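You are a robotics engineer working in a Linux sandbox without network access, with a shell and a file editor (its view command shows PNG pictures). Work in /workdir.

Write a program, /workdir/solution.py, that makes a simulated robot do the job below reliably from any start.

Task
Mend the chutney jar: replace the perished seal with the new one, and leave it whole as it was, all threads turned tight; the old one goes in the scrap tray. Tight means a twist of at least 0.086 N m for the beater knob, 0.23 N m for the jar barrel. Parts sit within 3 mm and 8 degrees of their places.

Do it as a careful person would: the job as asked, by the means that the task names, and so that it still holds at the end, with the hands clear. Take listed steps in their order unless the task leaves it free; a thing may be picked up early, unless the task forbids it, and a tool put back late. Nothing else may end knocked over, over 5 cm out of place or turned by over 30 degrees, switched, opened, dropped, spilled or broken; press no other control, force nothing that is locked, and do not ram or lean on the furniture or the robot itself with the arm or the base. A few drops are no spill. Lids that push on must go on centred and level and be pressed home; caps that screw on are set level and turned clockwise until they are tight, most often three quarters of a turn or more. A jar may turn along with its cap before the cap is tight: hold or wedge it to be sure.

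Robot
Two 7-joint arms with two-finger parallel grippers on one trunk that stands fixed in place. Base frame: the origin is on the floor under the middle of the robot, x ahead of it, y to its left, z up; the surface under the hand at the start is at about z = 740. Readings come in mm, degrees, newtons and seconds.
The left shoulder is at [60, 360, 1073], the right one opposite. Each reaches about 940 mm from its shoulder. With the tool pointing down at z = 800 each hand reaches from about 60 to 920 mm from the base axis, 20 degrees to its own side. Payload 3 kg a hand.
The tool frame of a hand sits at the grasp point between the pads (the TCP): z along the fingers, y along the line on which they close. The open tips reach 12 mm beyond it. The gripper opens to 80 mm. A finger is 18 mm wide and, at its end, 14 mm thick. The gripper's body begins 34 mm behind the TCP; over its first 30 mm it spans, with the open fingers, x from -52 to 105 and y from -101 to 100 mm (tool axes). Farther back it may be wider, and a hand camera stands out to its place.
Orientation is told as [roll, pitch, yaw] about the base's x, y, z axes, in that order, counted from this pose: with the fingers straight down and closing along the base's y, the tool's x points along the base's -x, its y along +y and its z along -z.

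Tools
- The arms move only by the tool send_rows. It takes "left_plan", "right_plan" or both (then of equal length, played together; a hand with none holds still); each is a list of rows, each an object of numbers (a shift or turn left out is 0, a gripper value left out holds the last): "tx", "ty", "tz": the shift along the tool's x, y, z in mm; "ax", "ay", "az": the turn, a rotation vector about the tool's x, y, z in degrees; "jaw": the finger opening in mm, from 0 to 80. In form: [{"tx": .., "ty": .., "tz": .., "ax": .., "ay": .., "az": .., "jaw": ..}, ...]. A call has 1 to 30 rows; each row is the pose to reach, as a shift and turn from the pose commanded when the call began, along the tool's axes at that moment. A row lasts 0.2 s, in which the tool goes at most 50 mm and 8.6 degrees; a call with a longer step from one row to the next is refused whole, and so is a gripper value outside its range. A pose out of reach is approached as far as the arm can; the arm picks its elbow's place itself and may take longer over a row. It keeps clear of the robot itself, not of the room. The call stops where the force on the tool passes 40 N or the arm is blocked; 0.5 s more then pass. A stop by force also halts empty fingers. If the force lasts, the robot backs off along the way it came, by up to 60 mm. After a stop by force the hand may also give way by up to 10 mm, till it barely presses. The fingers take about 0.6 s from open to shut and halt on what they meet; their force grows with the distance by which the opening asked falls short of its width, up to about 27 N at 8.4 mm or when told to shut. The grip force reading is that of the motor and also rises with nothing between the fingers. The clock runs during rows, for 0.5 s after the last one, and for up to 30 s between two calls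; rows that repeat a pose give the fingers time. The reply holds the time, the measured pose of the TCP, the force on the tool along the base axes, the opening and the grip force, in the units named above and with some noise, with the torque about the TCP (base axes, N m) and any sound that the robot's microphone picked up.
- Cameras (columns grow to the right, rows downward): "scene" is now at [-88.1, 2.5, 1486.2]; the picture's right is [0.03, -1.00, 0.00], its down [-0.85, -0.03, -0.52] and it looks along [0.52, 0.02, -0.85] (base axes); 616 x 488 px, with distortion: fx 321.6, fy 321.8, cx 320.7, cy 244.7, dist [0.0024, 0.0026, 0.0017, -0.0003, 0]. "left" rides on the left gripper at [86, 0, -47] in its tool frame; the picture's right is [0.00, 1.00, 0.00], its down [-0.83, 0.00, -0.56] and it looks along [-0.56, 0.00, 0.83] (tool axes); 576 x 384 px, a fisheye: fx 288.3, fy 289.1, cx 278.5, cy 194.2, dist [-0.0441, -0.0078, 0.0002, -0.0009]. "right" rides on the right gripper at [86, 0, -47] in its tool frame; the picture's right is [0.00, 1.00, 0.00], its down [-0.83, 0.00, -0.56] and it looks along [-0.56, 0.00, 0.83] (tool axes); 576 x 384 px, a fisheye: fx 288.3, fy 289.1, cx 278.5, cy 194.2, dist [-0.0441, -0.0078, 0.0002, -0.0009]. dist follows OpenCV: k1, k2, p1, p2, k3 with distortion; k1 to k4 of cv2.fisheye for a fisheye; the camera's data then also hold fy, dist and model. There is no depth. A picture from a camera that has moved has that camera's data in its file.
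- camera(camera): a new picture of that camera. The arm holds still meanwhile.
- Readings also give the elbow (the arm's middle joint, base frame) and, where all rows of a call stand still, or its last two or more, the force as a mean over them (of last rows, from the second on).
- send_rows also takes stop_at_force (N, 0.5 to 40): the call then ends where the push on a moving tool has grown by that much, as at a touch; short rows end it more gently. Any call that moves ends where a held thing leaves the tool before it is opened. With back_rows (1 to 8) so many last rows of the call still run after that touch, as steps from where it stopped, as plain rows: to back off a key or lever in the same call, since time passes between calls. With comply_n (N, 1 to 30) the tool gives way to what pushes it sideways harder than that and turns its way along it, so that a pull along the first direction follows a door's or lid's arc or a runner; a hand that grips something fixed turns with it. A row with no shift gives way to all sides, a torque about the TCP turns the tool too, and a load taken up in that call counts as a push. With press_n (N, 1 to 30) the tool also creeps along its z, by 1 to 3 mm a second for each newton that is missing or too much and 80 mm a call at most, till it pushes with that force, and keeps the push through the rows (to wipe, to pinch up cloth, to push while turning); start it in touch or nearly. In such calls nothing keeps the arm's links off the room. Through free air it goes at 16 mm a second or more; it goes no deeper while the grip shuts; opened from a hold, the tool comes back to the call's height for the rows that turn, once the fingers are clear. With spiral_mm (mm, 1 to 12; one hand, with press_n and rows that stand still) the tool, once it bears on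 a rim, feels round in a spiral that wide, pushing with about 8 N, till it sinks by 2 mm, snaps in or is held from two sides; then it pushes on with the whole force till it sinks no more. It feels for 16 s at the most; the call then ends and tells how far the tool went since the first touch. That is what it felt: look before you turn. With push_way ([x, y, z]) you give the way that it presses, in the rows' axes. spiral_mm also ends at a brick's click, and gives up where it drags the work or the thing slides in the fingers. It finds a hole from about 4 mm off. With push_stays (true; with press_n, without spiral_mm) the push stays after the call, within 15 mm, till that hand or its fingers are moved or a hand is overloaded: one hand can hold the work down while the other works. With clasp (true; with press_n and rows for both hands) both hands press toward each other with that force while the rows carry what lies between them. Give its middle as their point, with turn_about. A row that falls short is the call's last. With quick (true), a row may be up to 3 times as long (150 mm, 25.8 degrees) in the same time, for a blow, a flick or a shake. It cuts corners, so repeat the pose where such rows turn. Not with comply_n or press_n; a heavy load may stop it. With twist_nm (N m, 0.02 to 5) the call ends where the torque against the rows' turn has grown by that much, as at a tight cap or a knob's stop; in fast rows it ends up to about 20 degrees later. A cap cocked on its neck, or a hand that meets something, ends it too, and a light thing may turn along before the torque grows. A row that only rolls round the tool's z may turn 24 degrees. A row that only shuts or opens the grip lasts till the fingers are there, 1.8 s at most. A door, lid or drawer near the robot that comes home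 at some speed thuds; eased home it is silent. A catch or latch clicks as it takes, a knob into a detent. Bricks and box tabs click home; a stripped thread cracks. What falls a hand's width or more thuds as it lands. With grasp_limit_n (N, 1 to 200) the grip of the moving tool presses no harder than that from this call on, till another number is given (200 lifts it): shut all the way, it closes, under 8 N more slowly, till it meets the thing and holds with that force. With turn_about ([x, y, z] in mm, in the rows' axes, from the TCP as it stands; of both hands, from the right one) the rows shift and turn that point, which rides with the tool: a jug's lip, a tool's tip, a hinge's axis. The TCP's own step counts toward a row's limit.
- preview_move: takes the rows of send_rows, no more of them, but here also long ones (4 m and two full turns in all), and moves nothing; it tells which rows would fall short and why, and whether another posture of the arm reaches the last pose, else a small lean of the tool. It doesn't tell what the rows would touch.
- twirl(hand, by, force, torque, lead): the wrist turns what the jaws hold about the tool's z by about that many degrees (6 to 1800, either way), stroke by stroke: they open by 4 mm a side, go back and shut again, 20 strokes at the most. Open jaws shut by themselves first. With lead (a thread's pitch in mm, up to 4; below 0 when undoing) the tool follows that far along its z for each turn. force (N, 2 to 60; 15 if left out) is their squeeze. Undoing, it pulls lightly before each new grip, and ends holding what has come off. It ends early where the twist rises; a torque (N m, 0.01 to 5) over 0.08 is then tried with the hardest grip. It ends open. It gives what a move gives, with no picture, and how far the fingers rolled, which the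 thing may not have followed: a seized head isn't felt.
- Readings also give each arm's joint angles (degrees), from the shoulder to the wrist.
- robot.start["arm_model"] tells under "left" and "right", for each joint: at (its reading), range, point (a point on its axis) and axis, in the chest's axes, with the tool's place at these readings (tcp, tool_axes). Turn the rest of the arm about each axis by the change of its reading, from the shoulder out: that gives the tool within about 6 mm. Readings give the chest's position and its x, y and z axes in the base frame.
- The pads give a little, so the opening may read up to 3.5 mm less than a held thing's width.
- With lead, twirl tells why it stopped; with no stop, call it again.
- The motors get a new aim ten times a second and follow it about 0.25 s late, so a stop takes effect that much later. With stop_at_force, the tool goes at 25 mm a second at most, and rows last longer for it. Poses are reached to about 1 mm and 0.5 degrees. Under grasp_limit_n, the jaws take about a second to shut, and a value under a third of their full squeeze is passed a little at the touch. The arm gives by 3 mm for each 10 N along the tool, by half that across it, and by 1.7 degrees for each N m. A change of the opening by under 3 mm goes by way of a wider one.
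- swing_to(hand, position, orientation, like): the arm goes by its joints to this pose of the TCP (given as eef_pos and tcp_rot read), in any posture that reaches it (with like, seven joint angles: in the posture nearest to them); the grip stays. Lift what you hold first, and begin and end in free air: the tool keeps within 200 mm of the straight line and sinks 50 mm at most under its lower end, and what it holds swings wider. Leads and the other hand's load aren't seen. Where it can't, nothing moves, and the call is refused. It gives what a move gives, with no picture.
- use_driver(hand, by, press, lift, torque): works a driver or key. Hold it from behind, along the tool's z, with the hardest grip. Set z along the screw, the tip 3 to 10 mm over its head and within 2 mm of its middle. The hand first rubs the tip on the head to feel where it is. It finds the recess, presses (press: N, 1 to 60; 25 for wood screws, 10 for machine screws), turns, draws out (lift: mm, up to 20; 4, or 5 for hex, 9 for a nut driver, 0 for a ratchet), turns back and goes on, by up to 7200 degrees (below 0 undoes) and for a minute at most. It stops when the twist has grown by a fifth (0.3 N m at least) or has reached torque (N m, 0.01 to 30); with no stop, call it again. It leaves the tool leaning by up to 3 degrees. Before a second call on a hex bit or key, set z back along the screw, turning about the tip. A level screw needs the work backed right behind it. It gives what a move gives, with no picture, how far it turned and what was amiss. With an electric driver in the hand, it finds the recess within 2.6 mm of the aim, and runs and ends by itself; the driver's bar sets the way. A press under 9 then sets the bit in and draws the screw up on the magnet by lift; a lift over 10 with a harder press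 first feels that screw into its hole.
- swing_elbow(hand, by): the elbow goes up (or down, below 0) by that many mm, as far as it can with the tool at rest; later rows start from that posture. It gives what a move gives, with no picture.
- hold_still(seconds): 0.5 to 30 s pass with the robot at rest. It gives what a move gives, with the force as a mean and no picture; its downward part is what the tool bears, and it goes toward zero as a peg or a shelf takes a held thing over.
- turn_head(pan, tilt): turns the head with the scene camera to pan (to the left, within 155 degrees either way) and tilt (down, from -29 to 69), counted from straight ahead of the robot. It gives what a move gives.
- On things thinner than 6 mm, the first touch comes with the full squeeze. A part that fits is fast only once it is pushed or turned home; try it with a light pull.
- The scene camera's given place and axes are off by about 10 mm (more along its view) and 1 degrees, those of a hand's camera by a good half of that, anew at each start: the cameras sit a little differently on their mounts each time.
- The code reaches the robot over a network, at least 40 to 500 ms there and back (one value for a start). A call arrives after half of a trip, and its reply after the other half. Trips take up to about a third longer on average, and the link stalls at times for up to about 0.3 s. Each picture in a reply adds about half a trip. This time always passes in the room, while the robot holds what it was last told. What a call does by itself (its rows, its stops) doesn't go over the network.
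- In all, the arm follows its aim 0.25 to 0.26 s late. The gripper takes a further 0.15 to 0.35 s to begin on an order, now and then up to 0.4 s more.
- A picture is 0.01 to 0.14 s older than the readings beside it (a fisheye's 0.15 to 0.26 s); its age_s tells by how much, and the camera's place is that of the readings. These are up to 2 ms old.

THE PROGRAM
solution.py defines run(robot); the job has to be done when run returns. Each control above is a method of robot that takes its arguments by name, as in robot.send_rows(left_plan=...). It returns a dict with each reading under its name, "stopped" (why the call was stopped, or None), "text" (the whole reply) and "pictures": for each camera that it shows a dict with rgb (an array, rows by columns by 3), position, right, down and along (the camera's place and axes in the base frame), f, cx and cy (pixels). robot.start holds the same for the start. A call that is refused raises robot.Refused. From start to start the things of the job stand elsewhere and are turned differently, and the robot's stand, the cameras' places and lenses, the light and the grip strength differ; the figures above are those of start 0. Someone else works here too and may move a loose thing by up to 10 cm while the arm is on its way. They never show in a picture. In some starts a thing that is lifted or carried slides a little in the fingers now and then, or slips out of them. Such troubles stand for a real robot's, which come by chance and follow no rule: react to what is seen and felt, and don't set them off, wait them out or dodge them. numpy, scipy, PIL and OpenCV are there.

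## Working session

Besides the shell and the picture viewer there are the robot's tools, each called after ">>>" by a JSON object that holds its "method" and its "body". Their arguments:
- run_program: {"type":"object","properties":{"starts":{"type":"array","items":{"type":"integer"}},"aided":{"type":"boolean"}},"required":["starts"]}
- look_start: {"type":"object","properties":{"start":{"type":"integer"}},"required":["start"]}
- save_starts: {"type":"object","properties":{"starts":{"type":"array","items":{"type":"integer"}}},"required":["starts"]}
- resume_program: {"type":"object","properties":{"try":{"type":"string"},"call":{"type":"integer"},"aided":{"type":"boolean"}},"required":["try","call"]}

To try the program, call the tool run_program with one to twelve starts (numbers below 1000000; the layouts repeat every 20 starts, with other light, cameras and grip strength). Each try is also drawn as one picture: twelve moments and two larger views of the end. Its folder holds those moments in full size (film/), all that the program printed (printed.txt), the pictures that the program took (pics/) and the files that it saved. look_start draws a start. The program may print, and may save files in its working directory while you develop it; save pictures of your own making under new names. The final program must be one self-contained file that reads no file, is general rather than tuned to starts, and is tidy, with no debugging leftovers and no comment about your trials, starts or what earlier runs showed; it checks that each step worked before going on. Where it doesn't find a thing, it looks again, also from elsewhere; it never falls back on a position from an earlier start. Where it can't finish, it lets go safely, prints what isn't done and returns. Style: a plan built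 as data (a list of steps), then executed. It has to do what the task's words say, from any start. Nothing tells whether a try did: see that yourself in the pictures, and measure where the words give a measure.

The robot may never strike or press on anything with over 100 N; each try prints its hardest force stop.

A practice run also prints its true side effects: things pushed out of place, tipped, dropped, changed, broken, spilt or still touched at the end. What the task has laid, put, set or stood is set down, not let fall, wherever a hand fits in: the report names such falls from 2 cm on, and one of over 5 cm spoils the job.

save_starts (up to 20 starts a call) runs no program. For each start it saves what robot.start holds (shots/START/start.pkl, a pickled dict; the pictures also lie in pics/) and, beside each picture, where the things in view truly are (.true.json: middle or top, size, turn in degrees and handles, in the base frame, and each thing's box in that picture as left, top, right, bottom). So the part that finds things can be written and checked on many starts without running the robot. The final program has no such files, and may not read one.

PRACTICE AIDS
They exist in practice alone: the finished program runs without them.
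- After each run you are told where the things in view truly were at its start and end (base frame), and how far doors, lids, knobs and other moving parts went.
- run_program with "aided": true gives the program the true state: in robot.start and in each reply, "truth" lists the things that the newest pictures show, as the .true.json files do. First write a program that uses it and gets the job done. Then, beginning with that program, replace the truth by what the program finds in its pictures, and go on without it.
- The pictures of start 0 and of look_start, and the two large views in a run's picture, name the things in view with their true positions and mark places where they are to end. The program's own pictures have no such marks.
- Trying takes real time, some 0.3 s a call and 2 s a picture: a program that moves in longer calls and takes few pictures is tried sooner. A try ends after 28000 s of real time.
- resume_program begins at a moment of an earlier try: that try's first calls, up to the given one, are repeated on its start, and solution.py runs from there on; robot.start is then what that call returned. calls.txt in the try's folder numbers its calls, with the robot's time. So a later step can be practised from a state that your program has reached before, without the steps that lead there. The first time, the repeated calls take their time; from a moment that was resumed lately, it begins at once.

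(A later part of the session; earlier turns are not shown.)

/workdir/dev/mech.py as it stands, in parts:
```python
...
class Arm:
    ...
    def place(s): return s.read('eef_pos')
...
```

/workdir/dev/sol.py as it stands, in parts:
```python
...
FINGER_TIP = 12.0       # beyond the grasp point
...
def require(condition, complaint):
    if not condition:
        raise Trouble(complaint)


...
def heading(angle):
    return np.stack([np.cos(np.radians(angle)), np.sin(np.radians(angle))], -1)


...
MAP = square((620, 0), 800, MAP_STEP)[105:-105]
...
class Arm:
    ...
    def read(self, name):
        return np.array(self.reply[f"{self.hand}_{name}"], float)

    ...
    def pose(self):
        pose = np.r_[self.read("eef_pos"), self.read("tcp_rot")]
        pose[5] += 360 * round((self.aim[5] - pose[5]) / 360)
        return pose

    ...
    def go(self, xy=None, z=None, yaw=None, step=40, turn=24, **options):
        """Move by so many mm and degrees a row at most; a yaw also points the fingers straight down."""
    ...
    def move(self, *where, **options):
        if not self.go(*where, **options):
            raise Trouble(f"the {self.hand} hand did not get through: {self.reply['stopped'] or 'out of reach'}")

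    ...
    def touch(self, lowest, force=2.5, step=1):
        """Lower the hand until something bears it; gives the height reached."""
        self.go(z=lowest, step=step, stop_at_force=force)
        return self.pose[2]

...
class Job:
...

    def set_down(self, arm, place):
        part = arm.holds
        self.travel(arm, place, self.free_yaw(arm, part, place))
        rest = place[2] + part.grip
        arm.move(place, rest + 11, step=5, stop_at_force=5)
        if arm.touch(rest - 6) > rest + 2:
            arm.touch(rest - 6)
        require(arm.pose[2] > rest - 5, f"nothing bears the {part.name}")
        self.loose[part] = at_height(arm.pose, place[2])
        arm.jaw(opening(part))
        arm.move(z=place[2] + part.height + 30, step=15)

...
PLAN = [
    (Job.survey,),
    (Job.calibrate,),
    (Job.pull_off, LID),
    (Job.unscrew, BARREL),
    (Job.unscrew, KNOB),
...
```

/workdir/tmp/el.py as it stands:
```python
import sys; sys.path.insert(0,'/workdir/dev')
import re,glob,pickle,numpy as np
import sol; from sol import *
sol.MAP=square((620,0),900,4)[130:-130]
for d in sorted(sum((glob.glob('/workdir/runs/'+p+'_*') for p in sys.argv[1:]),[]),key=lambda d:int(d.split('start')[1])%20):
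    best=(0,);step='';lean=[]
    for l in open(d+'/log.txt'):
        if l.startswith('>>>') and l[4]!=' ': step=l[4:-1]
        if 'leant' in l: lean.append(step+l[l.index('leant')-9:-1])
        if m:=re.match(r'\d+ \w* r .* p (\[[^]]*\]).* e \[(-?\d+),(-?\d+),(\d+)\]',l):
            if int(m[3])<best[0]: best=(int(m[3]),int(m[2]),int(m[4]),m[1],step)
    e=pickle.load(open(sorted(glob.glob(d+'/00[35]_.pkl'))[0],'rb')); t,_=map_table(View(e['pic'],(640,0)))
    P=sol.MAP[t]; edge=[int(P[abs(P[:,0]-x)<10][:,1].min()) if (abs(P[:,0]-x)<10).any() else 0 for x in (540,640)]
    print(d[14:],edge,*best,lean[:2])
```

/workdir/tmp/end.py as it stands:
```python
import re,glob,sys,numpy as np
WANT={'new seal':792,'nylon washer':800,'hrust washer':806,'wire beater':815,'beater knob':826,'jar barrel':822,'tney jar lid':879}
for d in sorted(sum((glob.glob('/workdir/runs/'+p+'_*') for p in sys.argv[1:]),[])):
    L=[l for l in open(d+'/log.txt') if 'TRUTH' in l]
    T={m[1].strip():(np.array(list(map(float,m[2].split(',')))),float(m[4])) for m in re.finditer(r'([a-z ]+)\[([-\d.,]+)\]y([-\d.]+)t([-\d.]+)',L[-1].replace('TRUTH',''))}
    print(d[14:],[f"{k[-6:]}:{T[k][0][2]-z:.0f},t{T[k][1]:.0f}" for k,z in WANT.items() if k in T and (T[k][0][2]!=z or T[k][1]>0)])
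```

>>> {"method": "run_program", "body": {"starts": [0,1,3,6,7,9,10,11,12,13,14,2], "aided": true}}

```text
start 0: the program ran to its end; ended at 869 s after 566 calls; force stops 0; side effects: none; picture: runs/029_start0/film.png
truly, at the start (base frame, mm): jar holder middle [465.0, -62.0, 754.0], turned -64.0 degrees; jar foot middle [460.0, -64.0, 790.0], turned -64.0 degrees; new seal middle [555.0, 230.0, 760.0], turned -116.0 degrees; jar barrel middle [465.0, -62.0, 822.0], turned -64.0 degrees; chutney jar lid middle [465.0, -62.0, 879.0], turned -64.0 degrees; scrap top [646.0, -69.0, 744.0], turned -49.0 degrees; chutney jar leaflet middle [834.0, 221.0, 873.0], turned -91.0 degrees; spares board middle [555.0, 230.0, 751.0], turned -116.0 degrees; scrap tray middle [646.0, -69.0, 751.0], turned -49.0 degrees
truly, at the end (base frame, mm): jar holder middle [465.0, -62.0, 754.0], turned -63.0 degrees; jar foot middle [460.0, -64.0, 790.0], turned -65.0 degrees; jar barrel middle [465.0, -62.0, 822.0], turned 95.0 degrees; chutney jar lid middle [465.0, -62.0, 879.0], turned -173.0 degrees; perished seal middle [647.0, -70.0, 748.0], turned -64.0 degrees; scrap top [646.0, -69.0, 744.0], turned -49.0 degrees
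the barrel slipped out of the right hand|the knob slipped out of the right hand|mv:jar|mv:scra|mv:nylo|mv:thru|mv:jar|tw0.15|tw0.39|The jar is mended. ; real min 22

start 1: the program ran to its end; ended at 971 s after 619 calls; force stops 0; side effects: none; picture: runs/029_start1/film.png
truly, at the start (base frame, mm): jar holder middle [600.0, 134.0, 754.0], turned -50.0 degrees; jar foot middle [596.0, 131.0, 790.0], turned -50.0 degrees; new seal middle [540.0, 417.0, 760.0], turned -92.0 degrees; jar barrel middle [600.0, 134.0, 822.0], turned -50.0 degrees; chutney jar lid middle [600.0, 134.0, 879.0], turned -50.0 degrees; scrap top [579.0, -172.0, 744.0], turned -126.0 degrees; spares board middle [540.0, 417.0, 751.0], turned -92.0 degrees; scrap tray middle [579.0, -172.0, 751.0], turned -126.0 degrees
truly, at the end (base frame, mm): jar holder middle [599.0, 134.0, 754.0], turned -47.0 degrees; jar foot middle [595.0, 131.0, 790.0], turned -49.0 degrees; new seal middle [599.0, 134.0, 792.0], turned -92.0 degrees; nylon washer middle [599.0, 134.0, 800.0], turned -52.0 degrees; thrust washer middle [599.0, 133.0, 806.0], turned -58.0 degrees; wire beater middle [599.0, 133.0, 815.0], turned -59.0 degrees; beater knob middle [599.0, 134.0, 826.0], turned 33.0 degrees; jar barrel middle [599.0, 134.0, 822.0], turned -59.0 degrees; chutney jar lid middle [599.0, 134.0, 879.0], turned -175.0 degrees; perished seal middle [578.0, -173.0, 748.0], turned -51.0 degrees; scrap top [579.0, -172.0, 744.0], turned -126.0 degrees; spares board middle [540.0, 416.0, 751.0], turned -92.0 degrees; scrap tray middle [579.0, -172.0, 751.0], turned -126.0 degrees
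mv:scra|mv:peri|mv:new|mv:jar|mv:thru|mv:jar|slid|mv:jar|the right hand did not get through: stopped in row 7 (right hand): the|tw0.22|slid|the barrel does not go into its place|tw0.38|mv:jar|The jar is mended. ; real min 24

start 3: the program ran to its end; ended at 1008 s after 568 calls; force stops 0; side effects: none; picture: runs/029_start3/film.png
truly, at the start (base frame, mm): jar holder middle [650.0, -94.0, 754.0], turned -128.0 degrees; jar foot middle [646.0, -91.0, 790.0], turned -128.0 degrees; new seal middle [666.0, 204.0, 760.0], turned -108.0 degrees; jar barrel middle [650.0, -94.0, 822.0], turned -128.0 degrees; chutney jar lid middle [650.0, -94.0, 879.0], turned -128.0 degrees; scrap top [678.0, -320.0, 744.0], turned -79.0 degrees; scrap tray middle [678.0, -320.0, 751.0], turned -79.0 degrees; spares board middle [666.0, 204.0, 751.0], turned -108.0 degrees
truly, at the end (base frame, mm): jar holder middle [650.0, -94.0, 754.0], turned -128.0 degrees; jar foot middle [646.0, -91.0, 790.0], turned -130.0 degrees; new seal middle [650.0, -95.0, 792.0], turned -108.0 degrees; nylon washer middle [650.0, -95.0, 800.0], turned -128.0 degrees; thrust washer middle [650.0, -95.0, 806.0], turned -128.0 degrees; wire beater middle [650.0, -95.0, 815.0], turned -128.0 degrees; beater knob middle [650.0, -94.0, 826.0], turned 127.0 degrees; jar barrel middle [650.0, -94.0, 822.0], turned 42.0 degrees; chutney jar lid middle [650.0, -94.0, 879.0], turned 122.0 degrees; perished seal middle [678.0, -317.0, 748.0], turned -97.0 degrees; scrap top [679.0, -321.0, 744.0], turned -79.0 degrees; scrap tray middle [679.0, -321.0, 751.0], turned -79.0 degrees
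the barrel slipped out of the right hand|the knob slipped out of the right hand|mv:scra|mv:peri|mv:jar|tw0.16|tw0.38|The jar is mended. ; real min 23

start 6: the program ran to its end; ended at 950 s after 576 calls; force stops 0; side effects: none; picture: runs/029_start6/film.png
truly, at the start (base frame, mm): jar holder middle [645.0, -47.0, 754.0], turned -149.0 degrees; jar foot middle [642.0, -42.0, 790.0], turned -149.0 degrees; new seal middle [710.0, 250.0, 760.0], turned -80.0 degrees; jar barrel middle [645.0, -47.0, 822.0], turned -149.0 degrees; chutney jar lid middle [645.0, -47.0, 879.0], turned -149.0 degrees; scrap top [753.0, -302.0, 744.0], turned -84.0 degrees; spares board middle [710.0, 250.0, 751.0], turned -80.0 degrees; scrap tray middle [753.0, -302.0, 751.0], turned -84.0 degrees
truly, at the end (base frame, mm): jar holder middle [645.0, -47.0, 754.0], turned -149.0 degrees; jar foot middle [643.0, -43.0, 790.0], turned -150.0 degrees; new seal middle [646.0, -47.0, 792.0], turned -82.0 degrees; nylon washer middle [646.0, -47.0, 800.0], turned -149.0 degrees; thrust washer middle [646.0, -47.0, 806.0], turned -149.0 degrees; wire beater middle [646.0, -47.0, 815.0], turned -154.0 degrees; beater knob middle [646.0, -47.0, 826.0], turned 105.0 degrees; jar barrel middle [646.0, -47.0, 822.0], turned 17.0 degrees; chutney jar lid middle [646.0, -47.0, 879.0], turned 98.0 degrees; perished seal middle [753.0, -303.0, 748.0], turned -149.0 degrees; scrap top [753.0, -302.0, 744.0], turned -84.0 degrees
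the barrel slipped out of the right hand|the knob slipped out of the right hand|mv:nylo|tw0.15|tw0.39|The jar is mended. ; real min 22

start 7: the program ran to its end; ended at 1137 s after 719 calls; force stops 0; side effects: none; picture: runs/029_start7/film.png
truly, at the start (base frame, mm): jar holder middle [701.0, 121.0, 754.0], turned -123.0 degrees; jar foot middle [697.0, 124.0, 790.0], turned -123.0 degrees; new seal middle [716.0, 377.0, 760.0], turned -82.0 degrees; jar barrel middle [701.0, 121.0, 822.0], turned -123.0 degrees; chutney jar lid middle [701.0, 121.0, 879.0], turned -123.0 degrees; scrap top [677.0, -134.0, 744.0], turned -71.0 degrees; scrap tray middle [677.0, -134.0, 751.0], turned -71.0 degrees; spares board middle [716.0, 377.0, 751.0], turned -82.0 degrees
truly, at the end (base frame, mm): jar holder middle [701.0, 121.0, 754.0], turned -126.0 degrees; jar foot middle [698.0, 124.0, 790.0], turned -127.0 degrees; jar barrel middle [702.0, 121.0, 822.0], turned 29.0 degrees; chutney jar lid middle [702.0, 121.0, 879.0], turned -9.0 degrees; perished seal middle [674.0, -134.0, 748.0], turned -125.0 degrees; scrap top [677.0, -134.0, 744.0], turned -71.0 degrees
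mv:peri|mv:peri|mv:new|mv:thru|mv:knob|slid|the knob does not go into its place|tw0.22|slid|mv:jar|the barrel does not go into its place|tw0.41|mv:jar|The jar is mended. ; real min 27

start 9: the program ran to its end; ended at 1025 s after 608 calls; force stops 0; side effects: none; picture: runs/029_start9/film.png
truly, at the start (base frame, mm): jar holder middle [607.0, 30.0, 754.0], turned -135.0 degrees; jar foot middle [604.0, 33.0, 790.0], turned -135.0 degrees; new seal middle [627.0, 307.0, 760.0], turned -83.0 degrees; jar barrel middle [607.0, 30.0, 822.0], turned -135.0 degrees; chutney jar lid middle [607.0, 30.0, 879.0], turned -135.0 degrees; scrap top [639.0, -260.0, 744.0], turned -65.0 degrees; spares board middle [627.0, 307.0, 751.0], turned -83.0 degrees; scrap tray middle [639.0, -260.0, 751.0], turned -65.0 degrees; chutney jar leaflet middle [868.0, 276.0, 873.0], turned -74.0 degrees
truly, at the end (base frame, mm): jar holder middle [607.0, 30.0, 754.0], turned -135.0 degrees; jar foot middle [603.0, 33.0, 790.0], turned -136.0 degrees; new seal middle [606.0, 29.0, 792.0], turned -86.0 degrees; nylon washer middle [607.0, 29.0, 800.0], turned -136.0 degrees; thrust washer middle [606.0, 29.0, 806.0], turned -136.0 degrees; wire beater middle [606.0, 29.0, 815.0], turned -136.0 degrees; beater knob middle [607.0, 29.0, 826.0], turned 133.0 degrees; jar barrel middle [607.0, 29.0, 822.0], turned 21.0 degrees; chutney jar lid middle [607.0, 29.0, 879.0], turned 108.0 degrees; perished seal middle [639.0, -258.0, 748.0], turned -134.0 degrees; scrap top [639.0, -260.0, 744.0], turned -65.0 degrees; scrap tray middle [639.0, -260.0, 751.0], turned -65.0 degrees
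the barrel slipped out of the right hand|mv:jar|the knob slipped out of the right hand|mv:scra|mv:beat|tw0.15|mv:barr|tw0.39|The jar is mended. ; real min 24

start 10: the program ran to its end; ended at 988 s after 670 calls; force stops 0; side effects: none; picture: runs/029_start10/film.png
truly, at the start (base frame, mm): jar holder middle [612.0, 9.0, 754.0], turned -116.0 degrees; jar foot middle [608.0, 11.0, 790.0], turned -116.0 degrees; new seal middle [634.0, 332.0, 760.0], turned -87.0 degrees; jar barrel middle [612.0, 9.0, 822.0], turned -116.0 degrees; chutney jar lid middle [612.0, 9.0, 879.0], turned -116.0 degrees; scrap top [697.0, -212.0, 744.0], turned -111.0 degrees; spares board middle [634.0, 332.0, 751.0], turned -87.0 degrees; scrap tray middle [697.0, -212.0, 751.0], turned -111.0 degrees
truly, at the end (base frame, mm): jar holder middle [612.0, 9.0, 754.0], turned -116.0 degrees; jar foot middle [608.0, 11.0, 790.0], turned -118.0 degrees; new seal middle [612.0, 8.0, 792.0], turned -95.0 degrees; nylon washer middle [612.0, 8.0, 800.0], turned -123.0 degrees; thrust washer middle [612.0, 8.0, 806.0], turned -122.0 degrees; wire beater middle [612.0, 8.0, 815.0], turned -122.0 degrees; beater knob middle [612.0, 9.0, 826.0], turned -10.0 degrees; jar barrel middle [612.0, 9.0, 822.0], turned -117.0 degrees; chutney jar lid middle [612.0, 9.0, 879.0], turned 129.0 degrees; perished seal middle [701.0, -210.0, 748.0], turned -119.0 degrees; scrap top [697.0, -212.0, 744.0], turned -111.0 degrees; scrap tray middle [697.0, -212.0, 751.0], turned -111.0 degrees
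mv:jar|mv:new|mv:jar|mv:nylo|mv:knob|slid|the knob does not go into its place|tw0.22|mv:barr|slid|the barrel does not go into its place|tw0.38|The jar is mended. ; real min 25

start 11: the program ran to its end; ended at 1112 s after 743 calls; force stops 0; side effects: none; picture: runs/029_start11/film.png
truly, at the start (base frame, mm): jar holder middle [662.0, -18.0, 754.0], turned -122.0 degrees; jar foot middle [658.0, -16.0, 790.0], turned -122.0 degrees; new seal middle [691.0, 230.0, 760.0], turned -74.0 degrees; jar barrel middle [662.0, -18.0, 822.0], turned -122.0 degrees; chutney jar lid middle [662.0, -18.0, 879.0], turned -122.0 degrees; scrap top [668.0, -289.0, 744.0], turned -87.0 degrees; spares board middle [691.0, 230.0, 751.0], turned -74.0 degrees; scrap tray middle [668.0, -289.0, 751.0], turned -87.0 degrees; chutney jar leaflet middle [926.0, 181.0, 873.0], turned -84.0 degrees
truly, at the end (base frame, mm): jar holder middle [662.0, -18.0, 754.0], turned -122.0 degrees; jar foot middle [659.0, -16.0, 790.0], turned -124.0 degrees; new seal middle [663.0, -18.0, 792.0], turned -98.0 degrees; nylon washer middle [663.0, -18.0, 800.0], turned -126.0 degrees; thrust washer middle [663.0, -18.0, 806.0], turned -126.0 degrees; wire beater middle [663.0, -19.0, 815.0], turned -122.0 degrees; beater knob middle [663.0, -18.0, 826.0], turned -11.0 degrees; jar barrel middle [663.0, -18.0, 822.0], turned -116.0 degrees; chutney jar lid middle [663.0, -18.0, 879.0], turned 122.0 degrees; perished seal middle [666.0, -291.0, 748.0], turned -96.0 degrees; scrap top [668.0, -289.0, 744.0], turned -87.0 degrees; scrap tray middle [668.0, -289.0, 751.0], turned -87.0 degrees
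mv:peri|mv:nylo|the fingers missed the thrust washer|mv:knob|slid|the knob does not go into its place|tw0.22|mv:barr|slid|the barrel does not go into its place|tw0.40|The jar is mended. ; real min 27

start 12: the program ran to its end; ended at 1049 s after 605 calls; force stops 0; side effects: none; picture: runs/029_start12/film.png
truly, at the start (base frame, mm): jar holder middle [621.0, 117.0, 754.0], turned -79.0 degrees; jar foot middle [616.0, 116.0, 790.0], turned -79.0 degrees; new seal middle [669.0, 302.0, 760.0], turned -76.0 degrees; jar barrel middle [621.0, 117.0, 822.0], turned -79.0 degrees; chutney jar lid middle [621.0, 117.0, 879.0], turned -79.0 degrees; scrap top [629.0, -68.0, 744.0], turned -163.0 degrees; spares board middle [669.0, 302.0, 751.0], turned -76.0 degrees; scrap tray middle [629.0, -68.0, 751.0], turned -163.0 degrees
truly, at the end (base frame, mm): jar holder middle [620.0, 117.0, 754.0], turned -80.0 degrees; jar foot middle [615.0, 116.0, 790.0], turned -82.0 degrees; jar barrel middle [619.0, 117.0, 822.0], turned 80.0 degrees; chutney jar lid middle [619.0, 117.0, 879.0], turned 28.0 degrees; perished seal middle [629.0, -67.0, 748.0], turned -78.0 degrees; scrap top [629.0, -68.0, 744.0], turned -163.0 degrees
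mv:jar|mv:nylo|mv:jar|mv:knob|slid|the left hand did not get through: stopped in row 3 (left hand): the f|tw0.15|mv:barr|slid|the barrel does not go into its place|tw0.38|The jar is mended. ; real min 26

start 13: the program ran to its end; ended at 1077 s after 764 calls; force stops 0; side effects: none; picture: runs/029_start13/film.png
truly, at the start (base frame, mm): jar holder middle [412.0, 97.0, 754.0], turned -132.0 degrees; jar foot middle [408.0, 100.0, 790.0], turned -132.0 degrees; new seal middle [523.0, 405.0, 760.0], turned -103.0 degrees; jar barrel middle [412.0, 97.0, 822.0], turned -132.0 degrees; chutney jar lid middle [412.0, 97.0, 879.0], turned -132.0 degrees; scrap top [566.0, -132.0, 744.0], turned -92.0 degrees; spares board middle [523.0, 405.0, 751.0], turned -103.0 degrees; chutney jar leaflet middle [794.0, 309.0, 873.0], turned -95.0 degrees; scrap tray middle [566.0, -132.0, 751.0], turned -92.0 degrees
truly, at the end (base frame, mm): jar holder middle [411.0, 97.0, 754.0], turned -132.0 degrees; jar foot middle [409.0, 100.0, 790.0], turned -132.0 degrees; new seal middle [412.0, 97.0, 792.0], turned -101.0 degrees; nylon washer middle [412.0, 97.0, 800.0], turned -130.0 degrees; wire beater middle [413.0, 97.0, 815.0], turned 143.0 degrees; beater knob middle [412.0, 97.0, 826.0], turned -59.0 degrees; jar barrel middle [412.0, 97.0, 822.0], turned -151.0 degrees; chutney jar lid middle [412.0, 97.0, 879.0], turned 117.0 degrees; perished seal middle [564.0, -131.0, 748.0], turned -109.0 degrees; scrap top [566.0, -132.0, 744.0], turned -92.0 degrees; spares board middle [523.0, 406.0, 751.0], turned -103.0 degrees; scrap tray middle [566.0, -132.0, 751.0], turned -92.0 degrees
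mv:jar|mv:jar|the perished seal slipped out of the right hand|mv:nylo|mv:thru|mv:beat|mv:knob|slid|the right hand did not get through: stopped in row 3 (right hand): the|tw0.14|mv:barr|slid|the right hand did not get through: stopped in row 3 (right hand): the|tw0.38|mv:lid|the lid does not go into its place|The jar is mended. ; real min 27

start 14: the program ran to its end; ended at 1001 s after 691 calls; force stops 0; side effects: none; picture: runs/029_start14/film.png
truly, at the start (base frame, mm): jar holder middle [566.0, -35.0, 754.0], turned -105.0 degrees; jar foot middle [561.0, -34.0, 790.0], turned -105.0 degrees; new seal middle [559.0, 240.0, 760.0], turned -105.0 degrees; jar barrel middle [566.0, -35.0, 822.0], turned -105.0 degrees; chutney jar lid middle [566.0, -35.0, 879.0], turned -105.0 degrees; scrap top [505.0, -314.0, 744.0], turned -65.0 degrees; scrap tray middle [505.0, -314.0, 751.0], turned -65.0 degrees; chutney jar leaflet middle [781.0, 213.0, 873.0], turned -83.0 degrees; spares board middle [559.0, 240.0, 751.0], turned -105.0 degrees
truly, at the end (base frame, mm): jar holder middle [565.0, -35.0, 754.0], turned -105.0 degrees; jar foot middle [560.0, -33.0, 790.0], turned -106.0 degrees; new seal middle [564.0, -35.0, 792.0], turned -105.0 degrees; nylon washer middle [565.0, -35.0, 800.0], turned -105.0 degrees; thrust washer middle [565.0, -34.0, 806.0], turned -105.0 degrees; wire beater middle [565.0, -34.0, 815.0], turned -104.0 degrees; beater knob middle [565.0, -34.0, 826.0], turned -16.0 degrees; jar barrel middle [565.0, -34.0, 822.0], turned -103.0 degrees; chutney jar lid middle [565.0, -34.0, 879.0], turned 146.0 degrees; perished seal middle [503.0, -317.0, 748.0], turned -103.0 degrees; scrap top [505.0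, -314.0, 744.0], turned -65.0 degrees; scrap tray middle [505.0, -314.0, 751.0], turned -65.0 degrees
mv:scra|mv:nylo|slid|the knob does not go into its place|tw0.18|slid|the barrel does not go into its place|tw0.38|The jar is mended. ; real min 25

start 2: the program ran to its end; ended at 1061 s after 713 calls; force stops 0; side effects: none; picture: runs/029_start2/film.png
truly, at the start (base frame, mm): jar holder middle [762.0, -71.0, 754.0], turned -35.0 degrees; jar foot middle [759.0, -74.0, 790.0], turned -35.0 degrees; new seal middle [726.0, 234.0, 760.0], turned -87.0 degrees; jar barrel middle [762.0, -71.0, 822.0], turned -35.0 degrees; chutney jar lid middle [762.0, -71.0, 879.0], turned -35.0 degrees; scrap top [719.0, -288.0, 744.0], turned -85.0 degrees; spares board middle [726.0, 234.0, 751.0], turned -87.0 degrees; scrap tray middle [719.0, -288.0, 751.0], turned -85.0 degrees; chutney jar leaflet middle [989.0, 145.0, 873.0], turned -90.0 degrees
truly, at the end (base frame, mm): jar holder middle [762.0, -70.0, 754.0], turned -35.0 degrees; jar foot middle [759.0, -74.0, 790.0], turned -36.0 degrees; new seal middle [762.0, -70.0, 792.0], turned -94.0 degrees; nylon washer middle [762.0, -70.0, 800.0], turned -37.0 degrees; wire beater middle [761.0, -70.0, 815.0], turned -37.0 degrees; jar barrel middle [762.0, -70.0, 822.0], turned -16.0 degrees; chutney jar lid middle [762.0, -70.0, 879.0], turned -151.0 degrees; perished seal middle [717.0, -287.0, 748.0], turned -3.0 degrees; scrap top [719.0, -288.0, 744.0], turned -85.0 degrees
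mv:peri|mv:beat|slid|the knob does not go into its place|tw0.15|slid|the barrel does not go into its place|tw0.39|The jar is mended. ; real min 26
```

```bash
cd /workdir; python3 tmp/end.py 029; python3 tmp/el.py 029 | cut -c1-130; n=$(grep -n "missed the thrust" runs/029_start11/log.txt | head -1 | cut -d: -f1); ./lg 029 11 $((n-12)),$((n+12)) 130; echo; n=$(grep -n "lid does not go" runs/029_start13/log.txt | head -1 | cut -d: -f1); grep -n "MOVED lid" runs/029_start13/log.txt; echo $n
```

```text
029_start0 []
029_start1 []
029_start10 []
029_start11 []
029_start12 []
029_start13 []
029_start14 []
029_start2 []
029_start3 []
029_start6 []
029_start7 []
029_start9 []
029_start0 [-680, -676] -473 264 1303 [466.6,-94.5,900.1] screw on the barrel []
029_start1 [-528, -528] -364 -50 1382 [420.1,-330.5,1079.8] clear off []
029_start2 [-660, -652] -376 258 1331 [586.3,-361.4,811.2] unscrew the barrel []
029_start3 [-744, -736] -407 330 1250 [648.7,-95.6,880.8] unscrew the knob []
029_start6 [-692, -692] -382 251 1338 [582.8,-350.6,823.6] unscrew the barrel []
029_start7 [-568, -568] -368 346 1236 [664.8,28.8,895.3] pull off the lid []
029_start9 [-600, -616] -377 297 1295 [637.6,-257.7,807.8] scrap the perished seal []
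029_start10 [-564, -560] -363 -51 1382 [420.1,-330.4,1079.8] survey []
029_start11 [-740, -740] -455 282 1296 [612.9,-313.6,808.4] scrap the perished seal []
029_start12 [-596, -596] -385 321 1264 [590.1,22.7,894.8] pull off the lid []
029_start13 [-544, -540] -364 -50 1381 [419.6,-330.0,1079.9] clear off []
029_start14 [-680, -684] -392 332 1247 [565.4,-37.6,842.5] unscrew the knob []
327  r  [516.6,11.7,857.2] r [0.3,-0.3,-0.1] F [0.0,0.8,-1.4] w 41.9 0.1
328  r  [517.1,13.4,804.2] r [0.3,-0.1,0.0] F [0.8,-0.4,0.0] w 41.9 0.2
329 camera right thrust
   search 8 [516.78  12.74 740.  ] 0.83
   FOUND thrust washer [516.78  12.74 740.  ]
330  r  [517.0,13.4,804.2] r [0.3,-0.1,0.0] F [0.6,-0.6,0.7] w 38.0 0.1
331  r {stop_: 5} [516.8,12.5,757.3] r [0.3,0.0,0.0] F [-0.2,-0.4,0.8] w 38.0 0.1
332  r {stop_: 5} [516.8,13.2,752.7] r [0.3,-0.1,0.0] F [-0.3,-0.3,-0.3] w 38.0 0.1
333  r  [516.7,13.2,752.7] r [0.3,-0.1,0.0] F [0.6,-0.2,-0.7] w 38.0 0.0
334  r  [516.3,12.7,753.1] r [-0.2,0.5,-0.1] F [-0.3,0.2,-0.4] w 38.0 0.1
335  r  [516.2,12.6,753.1] r [-0.2,0.0,0.5] F [0.4,-0.5,0.6] w 38.0 0.0
336  r  [516.3,12.6,753.1] r [-0.2,0.0,0.5] F [0.8,-0.1,1.5] w 0.1 17.1
>>>   the fingers missed the thrust washer
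337  r  [516.3,12.6,753.1] r [-0.2,0.0,0.5] F [0.8,-0.5,-0.2] w 44.0 0.1
338  l  [380.1,560.3,1080.1] r [0.1,0.0,-0.1] F [0.0,0.3,-0.8] w 43.9 0.1
339  r  [515.7,13.7,805.0] r [-0.2,0.0,0.5] F [-0.3,-0.1,-0.2] w 44.0 0.0
340 camera right thrust
   search 8 [516.78  12.74 740.  ] 0.0
   search 110 [562.98 -43.86 740.  ] 0.81
   search 65 [662.25 -20.24 754.  ] 0.0
341  r  [517.8,14.2,857.2] r [-0.2,0.0,0.5] F [0.0,0.6,-0.5] w 44.0 0.0
342  r  [564.8,-40.9,857.1] r [-0.1,0.0,0.6] F [-1.1,0.6,-0.6] w 44.0 0.1
343  r  [563.6,-44.1,805.7] r [-0.2,0.0,0.5] F [0.2,-0.7,-0.6] w 44.0 0.0
344 camera right thrust

786:   MOVED lid [ 38. -88.   0.]
877
```

```bash
cd /workdir && ./lg 029 13 806,826 130; echo ...; ./lg 029 13 868,905 130 | grep -v search; grep -o "jar lid\[[^ ]*" runs/029_start13/log.txt | uniq | tr '\n' ' '
```

```text
666  r {stop_: 8} [409.9,-91.5,786.3] r [-0.2,0.0,-0.2] F [-0.3,-0.2,-0.6] w 20.8 25.8
667  r  [409.8,-88.9,914.1] r [-0.3,0.0,-0.2] F [-0.1,-0.6,-0.5] w 20.5 26.2
668  r  [408.3,98.1,912.1] r [-0.2,0.0,-0.2] F [-0.5,-0.4,0.0] w 20.5 26.4
669  r  [408.9,98.2,924.1] r [-0.2,0.0,-0.1] F [0.7,-0.3,-0.2] w 20.5 25.7
670 camera right jar_held
   search 8 [410.82  97.24 778.  ] 0.64
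   FOUND jar [410.82  97.24 778.  ]
671  r {stop_: 4} [409.4,97.3,911.3] r [-0.2,0.0,-0.1] F [-0.5,0.8,-0.8] w 20.5 26.1
672  r {stop_: 3} [409.7,98.2,901.6] r [-0.2,0.0,-0.1] F [0.3,0.0,-0.4] w 20.5 25.9
673  r  [410.2,97.0,901.7] r [-0.2,0.0,-0.1] F [0.6,-0.4,-0.6] w 20.5 25.8
674  r {stop_: 2.5} [410.4,97.2,899.6] r [-0.2,0.0,-0.1] F [0.2,0.0,0.4] w 20.5 25.3 STOP row 6 
675  r  [410.2,97.0,900.6] r [-0.2,0.0,-0.1] F [-0.6,-0.1,-0.6] w 20.5 25.6
676  r {stop_: 3} [410.3,97.1,900.7] r [-0.2,0.0,-0.1] F [-0.5,-0.2,0.2] w 20.5 26.0
677  r  [411.5,96.4,901.8] r [0.3,0.1,-0.1] F [-0.2,0.8,-0.4] w 20.5 26.7
678  r  [411.3,96.5,901.7] r [-0.2,0.1,0.3] F [-1.5,1.9,-1.2] w 20.5 25.9
679  r  [411.5,96.9,901.7] r [0.0,-0.2,0.0] F [-0.5,-0.3,-0.7] w 20.5 25.6
680  r {stop_: 2.5} [411.5,97.7,899.4] r [0.0,-0.2,0.0] F [-0.9,-0.5,1.5] w 20.5 25.2 STOP row 6 
681  r  [411.4,97.7,901.8] r [0.0,-0.2,0.0] F [0.4,-0.2,-0.2] w 20.5 25.9
682  r {stop_: 3} [409.9,97.9,901.9] r [-0.1,-0.3,-0.1] F [0.0,-1.1,-0.9] w 20.5 25.9
683  r  [410.0,97.3,901.7] r [0.2,0.1,0.0] F [-0.1,0.2,-0.8] w 20.5 25.9
684  r  [409.2,97.1,900.9] r [0.2,0.0,0.0] F [0.4,0.4,-1.1] w 20.5 26.1
...
726  r  [408.5,97.6,901.6] r [0.1,0.0,0.0] F [0.2,0.1,-0.6] w 20.5 25.4
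727  r  [408.2,98.5,901.5] r [0.1,0.0,0.0] F [0.1,-0.2,-0.4] w 20.5 25.6
728  r  [409.5,97.9,901.4] r [0.2,0.1,0.0] F [0.6,-0.4,0.2] w 20.5 26.1
729  r {stop_: 2.5} [409.1,98.3,899.5] r [0.2,0.0,0.0] F [-0.6,-0.2,-0.1] w 20.5 25.7 STOP row 4 
730  r  [408.9,98.1,901.6] r [0.2,0.0,0.0] F [-0.3,-0.3,-0.1] w 20.5 25.9
731  r {stop_: 3} [412.8,97.0,901.3] r [0.2,0.1,0.0] F [0.2,0.2,-0.5] w 20.5 25.8
732  r  [411.9,96.7,901.2] r [-0.3,0.0,0.0] F [-0.6,1.3,0.2] w 20.5 25.9
733  r {stop_: 2.5} [411.6,96.4,899.7] r [-0.3,0.0,0.0] F [0.7,0.0,1.1] w 20.5 26.5 STOP row 7 
734  r  [412.1,96.8,901.5] r [-0.3,0.0,0.0] F [-0.7,-0.1,0.0] w 20.5 25.6
>>>   the lid does not go into its place
735  r  [411.4,96.6,912.3] r [-0.3,0.0,0.0] F [-0.1,0.3,-0.7] w 20.5 26.4
736  l  [380.0,560.0,1079.8] r [0.1,-0.1,-0.1] F [1.1,-0.4,-0.5] w 43.9 0.1
   SPOT lid [412. -92. 740.]
737  r  [411.0,-91.7,913.2] r [-0.3,0.0,0.0] F [-0.5,0.2,0.0] w 20.5 25.5
738  r {stop_: 5} [412.2,-91.6,783.9] r [-0.3,0.0,0.0] F [0.9,0.1,0.1] w 20.5 25.6
739  r {stop_: 2.5} [412.1,-92.1,779.3] r [-0.3,0.0,0.0] F [0.3,-0.1,0.4] w 20.5 25.8 STOP row 7 
740  r {stop_: 2.5} [412.0,-91.9,779.3] r [-0.3,0.0,0.0] F [0.1,-0.3,-0.4] w 20.5 25.6 STOP row 3 
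741  r  [412.1,-91.9,779.3] r [-0.3,0.0,0.0] F [-0.4,0.0,0.4] w 43.6 0.1
742  r  [411.0,-92.4,809.6] r [-0.3,-0.1,0.0] F [-0.6,-0.2,-0.2] w 43.6 0.1
743  r  [412.1,-92.4,834.3] r [-0.3,0.0,0.0] F [0.0,0.2,0.5] w 43.6 0.3
744 camera right lid
   FOUND lid [412.62 -92.07 740.  ]
745  r {stop_: 5} [412.4,-93.0,776.3] r [-0.3,-0.1,0.0] F [0.5,-0.1,0.8] w 43.6 0.1
746  r {stop_: 5} [412.2,-92.2,772.5] r [-0.3,0.0,0.0] F [0.1,-0.2,0.6] w 43.6 0.2
747  r  [412.3,-92.2,772.5] r [-0.3,0.0,0.0] F [0.3,-0.2,0.2] w 20.7 25.7
748  r {stop_: 8} [412.4,-92.2,784.0] r [-0.3,0.0,0.0] F [-0.7,-0.8,-0.7] w 20.7 26.5
749  r  [413.1,-92.1,912.8] r [-0.3,0.0,0.0] F [0.8,0.9,-0.2] w 20.9 26.2
750  r  [411.2,97.1,910.9] r [-0.3,0.0,0.0] F [0.1,-0.4,-0.2] w 20.9 26.1
751  r  [412.1,97.3,923.6] r [-0.3,0.0,0.0] F [-0.6,-0.1,-0.7] w 20.9 26.4
752 camera right jar_held
   FOUND jar [411.77  96.39 778.  ]
753  r {stop_: 4} [411.2,96.2,909.6] r [-0.3,0.0,0.0] F [0.5,-0.5,-0.4] w 20.9 26.3
754  r {stop_: 3} [410.6,96.2,900.1] r [-0.3,0.0,0.0] F [-1.0,0.2,-0.1] w 20.9 25.7
755  r  [411.6,96.1,901.1] r [0.2,0.1,0.0] F [0.7,-0.6,-0.7] w 20.9 26.4
756  r {stop_: 2.5} [411.3,97.1,895.0] r [0.1,0.1,0.0] F [0.0,0.0,0.6] w 20.9 25.9 STOP row 10 
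jar lid[412,97,879]y-132t0 jar lid[412,-92,759]y116t0 jar lid[413,97,882]y117t0 jar lid[412,97,879]y117t0 
```

```bash
cd /workdir && python3 - <<'EOF'
s=open('dev/sol.py').read()
def rep(a,b):
    global s
    assert s.count(a)==1,(s.count(a),a)
    s=s.replace(a,b)
rep('''    def set_down(self, arm, place):
        part = arm.holds
''','''    def set_down(self, arm, place):
        """Lower the held part until it is borne, which is early if it has slid in the fingers, and let go."""
        part = arm.holds
''')
rep('''        arm.move(place, rest + 11, step=5, stop_at_force=5)
        if arm.touch(rest - 6) > rest + 2:
            arm.touch(rest - 6)
        require(arm.pose[2] > rest - 5, f"nothing bears the {part.name}")
''','''        if arm.go(place, rest + 11, step=5, stop_at_force=5) and arm.touch(rest - 6) > rest + 2:
            arm.touch(rest - 6)
        require(rest - 5 < arm.pose[2] < place[2] + part.height + FINGER_TIP + 1, f"the {part.name} cannot be set down here")
''')
open('dev/sol.py','w').write(s)
EOF
cat >> dev/faults.py <<'EOF'
def blind_first(robot,brief,n):
    m=sol.map_things; c=[0]
    def map_things(*a):
        r=m(*a); c[0]+=1; robot.say('   MAP',r)
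        return (None,*r[1:]) if c[0]<=n else r
    sol.map_things=map_things; brief.append(f' blind{n}')
def bad_top(robot,brief):
    J=sol.Job; t=J.top_of; done=set()
    def top_of(s,arm,part):
        r=t(s,arm,part)
        if part in done: return r
        done.add(part); return r+2.5
    J.top_of=top_of
def jar_off(robot,brief):
    J=sol.Job; c=J.calibrate
    def calibrate(s):
        if not s.setbacks: s.jar=s.jar+sol.heading(abs(robot.start['right_eef_pos'][1])*100)*95; brief.append(' jaroff')
        c(s)
    calibrate.__name__='calibrate'; sol.PLAN[1]=(calibrate,)
EOF
cat > dev/opts.py <<'EOF'
import faults
k=int(abs(robot.start['right_eef_pos'][0])*10)
faults.blind_first(robot,brief,1+k%3)
faults.bad_top(robot,brief)
faults.jar_off(robot,brief)
EOF
```

```text
(no output)
```

>>> {"method": "run_program", "body": {"starts": [4,5,8,15,16,17,18,19], "aided": true}}

```text
start 4: the program ran to its end; ended at 763 s after 399 calls; force stops 0; side effects: none; picture: runs/030_start4/film.png
truly, at the start (base frame, mm): jar holder middle [726.0, -49.0, 754.0], turned -56.0 degrees; jar foot middle [722.0, -51.0, 790.0], turned -56.0 degrees; new seal middle [711.0, 297.0, 760.0], turned -91.0 degrees; jar barrel middle [726.0, -49.0, 822.0], turned -56.0 degrees; chutney jar lid middle [726.0, -49.0, 879.0], turned -56.0 degrees; scrap top [721.0, -269.0, 744.0], turned -118.0 degrees; spares board middle [711.0, 297.0, 751.0], turned -91.0 degrees; scrap tray middle [721.0, -269.0, 751.0], turned -118.0 degrees
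truly, at the end (base frame, mm): jar holder middle [725.0, -49.0, 754.0], turned -55.0 degrees; jar foot middle [721.0, -51.0, 790.0], turned -55.0 degrees; new seal middle [725.0, -48.0, 792.0], turned -90.0 degrees; nylon washer middle [725.0, -49.0, 800.0], turned -55.0 degrees; thrust washer middle [866.0, -156.0, 743.0], turned 30.0 degrees; wire beater middle [584.0, -64.0, 746.0], turned -45.0 degrees; beater knob middle [625.0, -141.0, 749.0], turned 87.0 degrees; jar barrel middle [581.0, -337.0, 784.0], turned 135.0 degrees; chutney jar lid middle [612.0, 60.0, 759.0], turned -172.0 degrees; perished seal middle [719.0, -268.0, 748.0], turned -25.0 degrees; scrap top [721.0, -269.0, 744.0], turned -118.0 degrees
blind1|jaroff|the jar is not where the map has it|the fingers missed the thrust washer|the right hand did not get through: out of reach|the right hand did not get through: out of reach|the right hand did not get through: out of reach|the right hand did not get through: out of reach|the right hand did not get through: out of reach|the right hand did not get through: out of reach|Not done: slide on the thrust washer, slide on the beater, screw on th ; real min 15

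start 5: the program ran to its end; ended at 1381 s after 754 calls; force stops 1, the hardest at 40 N; side effects: none; picture: runs/030_start5/film.png
truly, at the start (base frame, mm): jar holder middle [641.0, -42.0, 754.0], turned -89.0 degrees; jar foot middle [636.0, -42.0, 790.0], turned -89.0 degrees; new seal middle [638.0, 229.0, 760.0], turned -114.0 degrees; jar barrel middle [641.0, -42.0, 822.0], turned -89.0 degrees; chutney jar lid middle [641.0, -42.0, 879.0], turned -89.0 degrees; scrap top [648.0, -307.0, 744.0], turned -87.0 degrees; chutney jar leaflet middle [840.0, 234.0, 873.0], turned -85.0 degrees; spares board middle [638.0, 229.0, 751.0], turned -114.0 degrees; scrap tray middle [648.0, -307.0, 751.0], turned -87.0 degrees
truly, at the end (base frame, mm): jar holder middle [641.0, -42.0, 754.0], turned -88.0 degrees; jar foot middle [636.0, -42.0, 790.0], turned -90.0 degrees; new seal middle [641.0, -43.0, 792.0], turned -116.0 degrees; nylon washer middle [641.0, -42.0, 800.0], turned -89.0 degrees; thrust washer middle [641.0, -42.0, 806.0], turned -89.0 degrees; wire beater middle [641.0, -43.0, 815.0], turned -83.0 degrees; beater knob middle [641.0, -42.0, 826.0], turned -142.0 degrees; jar barrel middle [641.0, -42.0, 822.0], turned -74.0 degrees; chutney jar lid middle [641.0, -42.0, 879.0], turned 158.0 degrees; perished seal middle [649.0, -308.0, 748.0], turned -89.0 degrees; scrap top [649.0, -308.0, 744.0], turned -87.0 degrees; scrap tray middle [649.0, -308.0, 751.0], turned -87.0 degrees
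blind2|jaroff|the jar is not where the map has it|tw0.14|the knob did not get tight on its seat|tw0.15|tw0.39|the barrel did not get tight on its seat|tw0.39|The jar is mended. ; real min 31

start 8: the program ran to its end; ended at 1510 s after 787 calls; force stops 0; side effects: none; picture: runs/030_start8/film.png
truly, at the start (base frame, mm): jar holder middle [550.0, 73.0, 754.0], turned -109.0 degrees; jar foot middle [545.0, 74.0, 790.0], turned -109.0 degrees; new seal middle [570.0, 257.0, 760.0], turned -104.0 degrees; jar barrel middle [550.0, 73.0, 822.0], turned -109.0 degrees; chutney jar lid middle [550.0, 73.0, 879.0], turned -109.0 degrees; scrap top [608.0, -317.0, 744.0], turned -72.0 degrees; spares board middle [570.0, 257.0, 751.0], turned -104.0 degrees; scrap tray middle [608.0, -317.0, 751.0], turned -72.0 degrees; chutney jar leaflet middle [779.0, 261.0, 873.0], turned -81.0 degrees
truly, at the end (base frame, mm): jar holder middle [550.0, 73.0, 754.0], turned -109.0 degrees; jar foot middle [546.0, 75.0, 790.0], turned -111.0 degrees; new seal middle [550.0, 73.0, 792.0], turned -84.0 degrees; nylon washer middle [550.0, 73.0, 800.0], turned -111.0 degrees; thrust washer middle [550.0, 73.0, 806.0], turned -111.0 degrees; wire beater middle [550.0, 73.0, 815.0], turned -102.0 degrees; beater knob middle [550.0, 73.0, 826.0], turned -175.0 degrees; jar barrel middle [550.0, 73.0, 822.0], turned -126.0 degrees; chutney jar lid middle [550.0, 73.0, 879.0], turned 134.0 degrees; perished seal middle [606.0, -318.0, 748.0], turned -110.0 degrees; scrap top [608.0, -317.0, 744.0], turned -72.0 degrees; scrap tray middle [608.0, -317.0, 751.0], turned -72.0 degrees
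blind1|jaroff|the jar is not where the map has it|tw0.15|the knob did not get tight on its seat|tw0.25|tw0.39|the barrel did not get tight on its seat|tw0.39|The jar is mended. ; real min 33

start 15: the program ran to its end; ended at 1292 s after 800 calls; force stops 0; side effects: none; picture: runs/030_start15/film.png
truly, at the start (base frame, mm): jar holder middle [473.0, -5.0, 754.0], turned -150.0 degrees; jar foot middle [471.0, -1.0, 790.0], turned -150.0 degrees; new seal middle [605.0, 246.0, 760.0], turned -111.0 degrees; jar barrel middle [473.0, -5.0, 822.0], turned -150.0 degrees; chutney jar lid middle [473.0, -5.0, 879.0], turned -150.0 degrees; scrap top [592.0, -271.0, 744.0], turned -81.0 degrees; scrap tray middle [592.0, -271.0, 751.0], turned -81.0 degrees; spares board middle [605.0, 246.0, 751.0], turned -111.0 degrees; chutney jar leaflet middle [843.0, 121.0, 873.0], turned -76.0 degrees
truly, at the end (base frame, mm): jar holder middle [473.0, -5.0, 754.0], turned -149.0 degrees; jar foot middle [471.0, 0.0, 790.0], turned -151.0 degrees; new seal middle [473.0, -4.0, 792.0], turned -113.0 degrees; nylon washer middle [473.0, -4.0, 800.0], turned -149.0 degrees; thrust washer middle [473.0, -4.0, 806.0], turned -149.0 degrees; wire beater middle [473.0, -4.0, 815.0], turned -151.0 degrees; beater knob middle [473.0, -4.0, 826.0], turned 148.0 degrees; jar barrel middle [473.0, -4.0, 822.0], turned -161.0 degrees; chutney jar lid middle [473.0, -4.0, 879.0], turned 100.0 degrees; perished seal middle [591.0, -271.0, 748.0], turned -153.0 degrees; scrap top [592.0, -271.0, 744.0], turned -81.0 degrees; scrap tray middle [592.0, -271.0, 751.0], turned -81.0 degrees
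blind2|jaroff|the jar is not where the map has it|tw0.14|the knob did not get tight on its seat|tw0.15|tw0.39|the barrel did not get tight on its seat|tw0.38|The jar is mended. ; real min 30

start 16: the program ran to its end; ended at 1261 s after 815 calls; force stops 0; side effects: none; picture: runs/030_start16/film.png
truly, at the start (base frame, mm): jar holder middle [597.0, -3.0, 754.0], turned -108.0 degrees; jar foot middle [593.0, -2.0, 790.0], turned -108.0 degrees; new seal middle [544.0, 301.0, 760.0], turned -67.0 degrees; jar barrel middle [597.0, -3.0, 822.0], turned -108.0 degrees; chutney jar lid middle [597.0, -3.0, 879.0], turned -108.0 degrees; scrap top [570.0, -265.0, 744.0], turned -95.0 degrees; scrap tray middle [570.0, -265.0, 751.0], turned -95.0 degrees; spares board middle [544.0, 301.0, 751.0], turned -67.0 degrees; chutney jar leaflet middle [859.0, 238.0, 873.0], turned -72.0 degrees
truly, at the end (base frame, mm): jar holder middle [597.0, -3.0, 754.0], turned -107.0 degrees; jar foot middle [593.0, -2.0, 790.0], turned -109.0 degrees; new seal middle [597.0, -3.0, 792.0], turned -68.0 degrees; nylon washer middle [597.0, -3.0, 800.0], turned -140.0 degrees; thrust washer middle [597.0, -3.0, 806.0], turned -113.0 degrees; wire beater middle [597.0, -4.0, 815.0], turned -105.0 degrees; beater knob middle [597.0, -3.0, 826.0], turned -169.0 degrees; jar barrel middle [597.0, -3.0, 822.0], turned -105.0 degrees; chutney jar lid middle [597.0, -3.0, 879.0], turned 138.0 degrees; perished seal middle [567.0, -264.0, 748.0], turned -107.0 degrees; scrap top [570.0, -263.0, 744.0], turned -96.0 degrees; scrap tray middle [570.0, -263.0, 751.0], turned -96.0 degrees
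blind1|jaroff|the jar is not where the map has it|tw0.15|the knob did not get tight on its seat|tw0.15|tw0.40|the barrel did not get tight on its seat|tw0.39|The jar is mended. ; real min 29

start 17: the program ran to its end; ended at 1300 s after 758 calls; force stops 0; side effects: none; picture: runs/030_start17/film.png
truly, at the start (base frame, mm): jar holder middle [694.0, 79.0, 754.0], turned -127.0 degrees; jar foot middle [690.0, 82.0, 790.0], turned -127.0 degrees; new seal middle [682.0, 358.0, 760.0], turned -91.0 degrees; jar barrel middle [694.0, 79.0, 822.0], turned -127.0 degrees; chutney jar lid middle [694.0, 79.0, 879.0], turned -127.0 degrees; scrap top [691.0, -194.0, 744.0], turned -109.0 degrees; spares board middle [682.0, 358.0, 751.0], turned -91.0 degrees; scrap tray middle [691.0, -194.0, 751.0], turned -109.0 degrees
truly, at the end (base frame, mm): jar holder middle [694.0, 79.0, 754.0], turned -126.0 degrees; jar foot middle [690.0, 82.0, 790.0], turned -128.0 degrees; jar barrel middle [694.0, 79.0, 822.0], turned -172.0 degrees; chutney jar lid middle [694.0, 79.0, 879.0], turned -13.0 degrees; perished seal middle [690.0, -195.0, 748.0], turned -131.0 degrees; scrap top [691.0, -193.0, 744.0], turned -109.0 degrees
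blind1|jaroff|the jar is not where the map has it|tw0.22|the knob did not get tight on its seat|tw0.16|tw0.39|the barrel did not get tight on its seat|tw0.39|The jar is mended. ; real min 31

start 18: the program ran to its end; ended at 1176 s after 744 calls; force stops 0; side effects: none; picture: runs/030_start18/film.png
truly, at the start (base frame, mm): jar holder middle [601.0, -31.0, 754.0], turned -119.0 degrees; jar foot middle [597.0, -29.0, 790.0], turned -119.0 degrees; new seal middle [701.0, 305.0, 760.0], turned -80.0 degrees; jar barrel middle [601.0, -31.0, 822.0], turned -119.0 degrees; chutney jar lid middle [601.0, -31.0, 879.0], turned -119.0 degrees; scrap top [642.0, -244.0, 744.0], turned -110.0 degrees; spares board middle [701.0, 305.0, 751.0], turned -80.0 degrees; scrap tray middle [642.0, -244.0, 751.0], turned -110.0 degrees; chutney jar leaflet middle [932.0, 267.0, 873.0], turned -102.0 degrees
truly, at the end (base frame, mm): jar holder middle [600.0, -32.0, 754.0], turned -119.0 degrees; jar foot middle [531.0, -364.0, 776.0], turned 157.0 degrees; new seal middle [529.0, -368.0, 778.0], turned -165.0 degrees; nylon washer middle [529.0, -368.0, 786.0], turned 154.0 degrees; thrust washer middle [529.0, -368.0, 792.0], turned 165.0 degrees; wire beater middle [529.0, -368.0, 801.0], turned 165.0 degrees; beater knob middle [529.0, -368.0, 812.0], turned 112.0 degrees; jar barrel middle [529.0, -368.0, 814.0], turned -60.0 degrees; chutney jar lid middle [569.0, 119.0, 759.0], turned 130.0 degrees; perished seal middle [638.0, -245.0, 748.0], turned -118.0 degrees; scrap top [641.0, -244.0, 744.0], turned -110.0 degrees; scrap tray middle [641.0, -244.0, 751.0], turned -110.0 degrees
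blind1|jaroff|the jar is not where the map has it|tw0.14|the knob did not get tight on its seat|tw0.23|tw0.42|the barrel cannot be set down here|the barrel cannot be set down here|the barrel cannot be set down here|the barrel cannot be set down here|the barrel cannot be set down here|there is no room for the barrel|there is no room for the barrel|Not done: screw on the barrel, press on the lid, clear off ; real min 28

start 19: the program ran to its end; ended at 1329 s after 770 calls; force stops 0; side effects: none; picture: runs/030_start19/film.png
truly, at the start (base frame, mm): jar holder middle [547.0, -3.0, 754.0], turned -34.0 degrees; jar foot middle [544.0, -7.0, 790.0], turned -34.0 degrees; new seal middle [547.0, 221.0, 760.0], turned -87.0 degrees; jar barrel middle [547.0, -3.0, 822.0], turned -34.0 degrees; chutney jar lid middle [547.0, -3.0, 879.0], turned -34.0 degrees; scrap top [613.0, -286.0, 744.0], turned -114.0 degrees; spares board middle [547.0, 221.0, 751.0], turned -87.0 degrees; scrap tray middle [613.0, -286.0, 751.0], turned -114.0 degrees; chutney jar leaflet middle [841.0, 210.0, 873.0], turned -94.0 degrees
truly, at the end (base frame, mm): jar holder middle [547.0, -3.0, 754.0], turned -34.0 degrees; jar foot middle [544.0, -7.0, 790.0], turned -36.0 degrees; new seal middle [547.0, -3.0, 792.0], turned -91.0 degrees; jar barrel middle [546.0, -3.0, 822.0], turned -41.0 degrees; chutney jar lid middle [546.0, -3.0, 879.0], turned -148.0 degrees; perished seal middle [616.0, -283.0, 748.0], turned -4.0 degrees; scrap top [613.0, -286.0, 744.0], turned -115.0 degrees; scrap tray middle [613.0, -286.0, 751.0], turned -115.0 degrees
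blind2|jaroff|the jar is not where the map has it|tw0.16|the knob did not get tight on its seat|tw0.16|tw0.40|the barrel did not get tight on its seat|tw0.38|The jar is mended. ; real min 32
```

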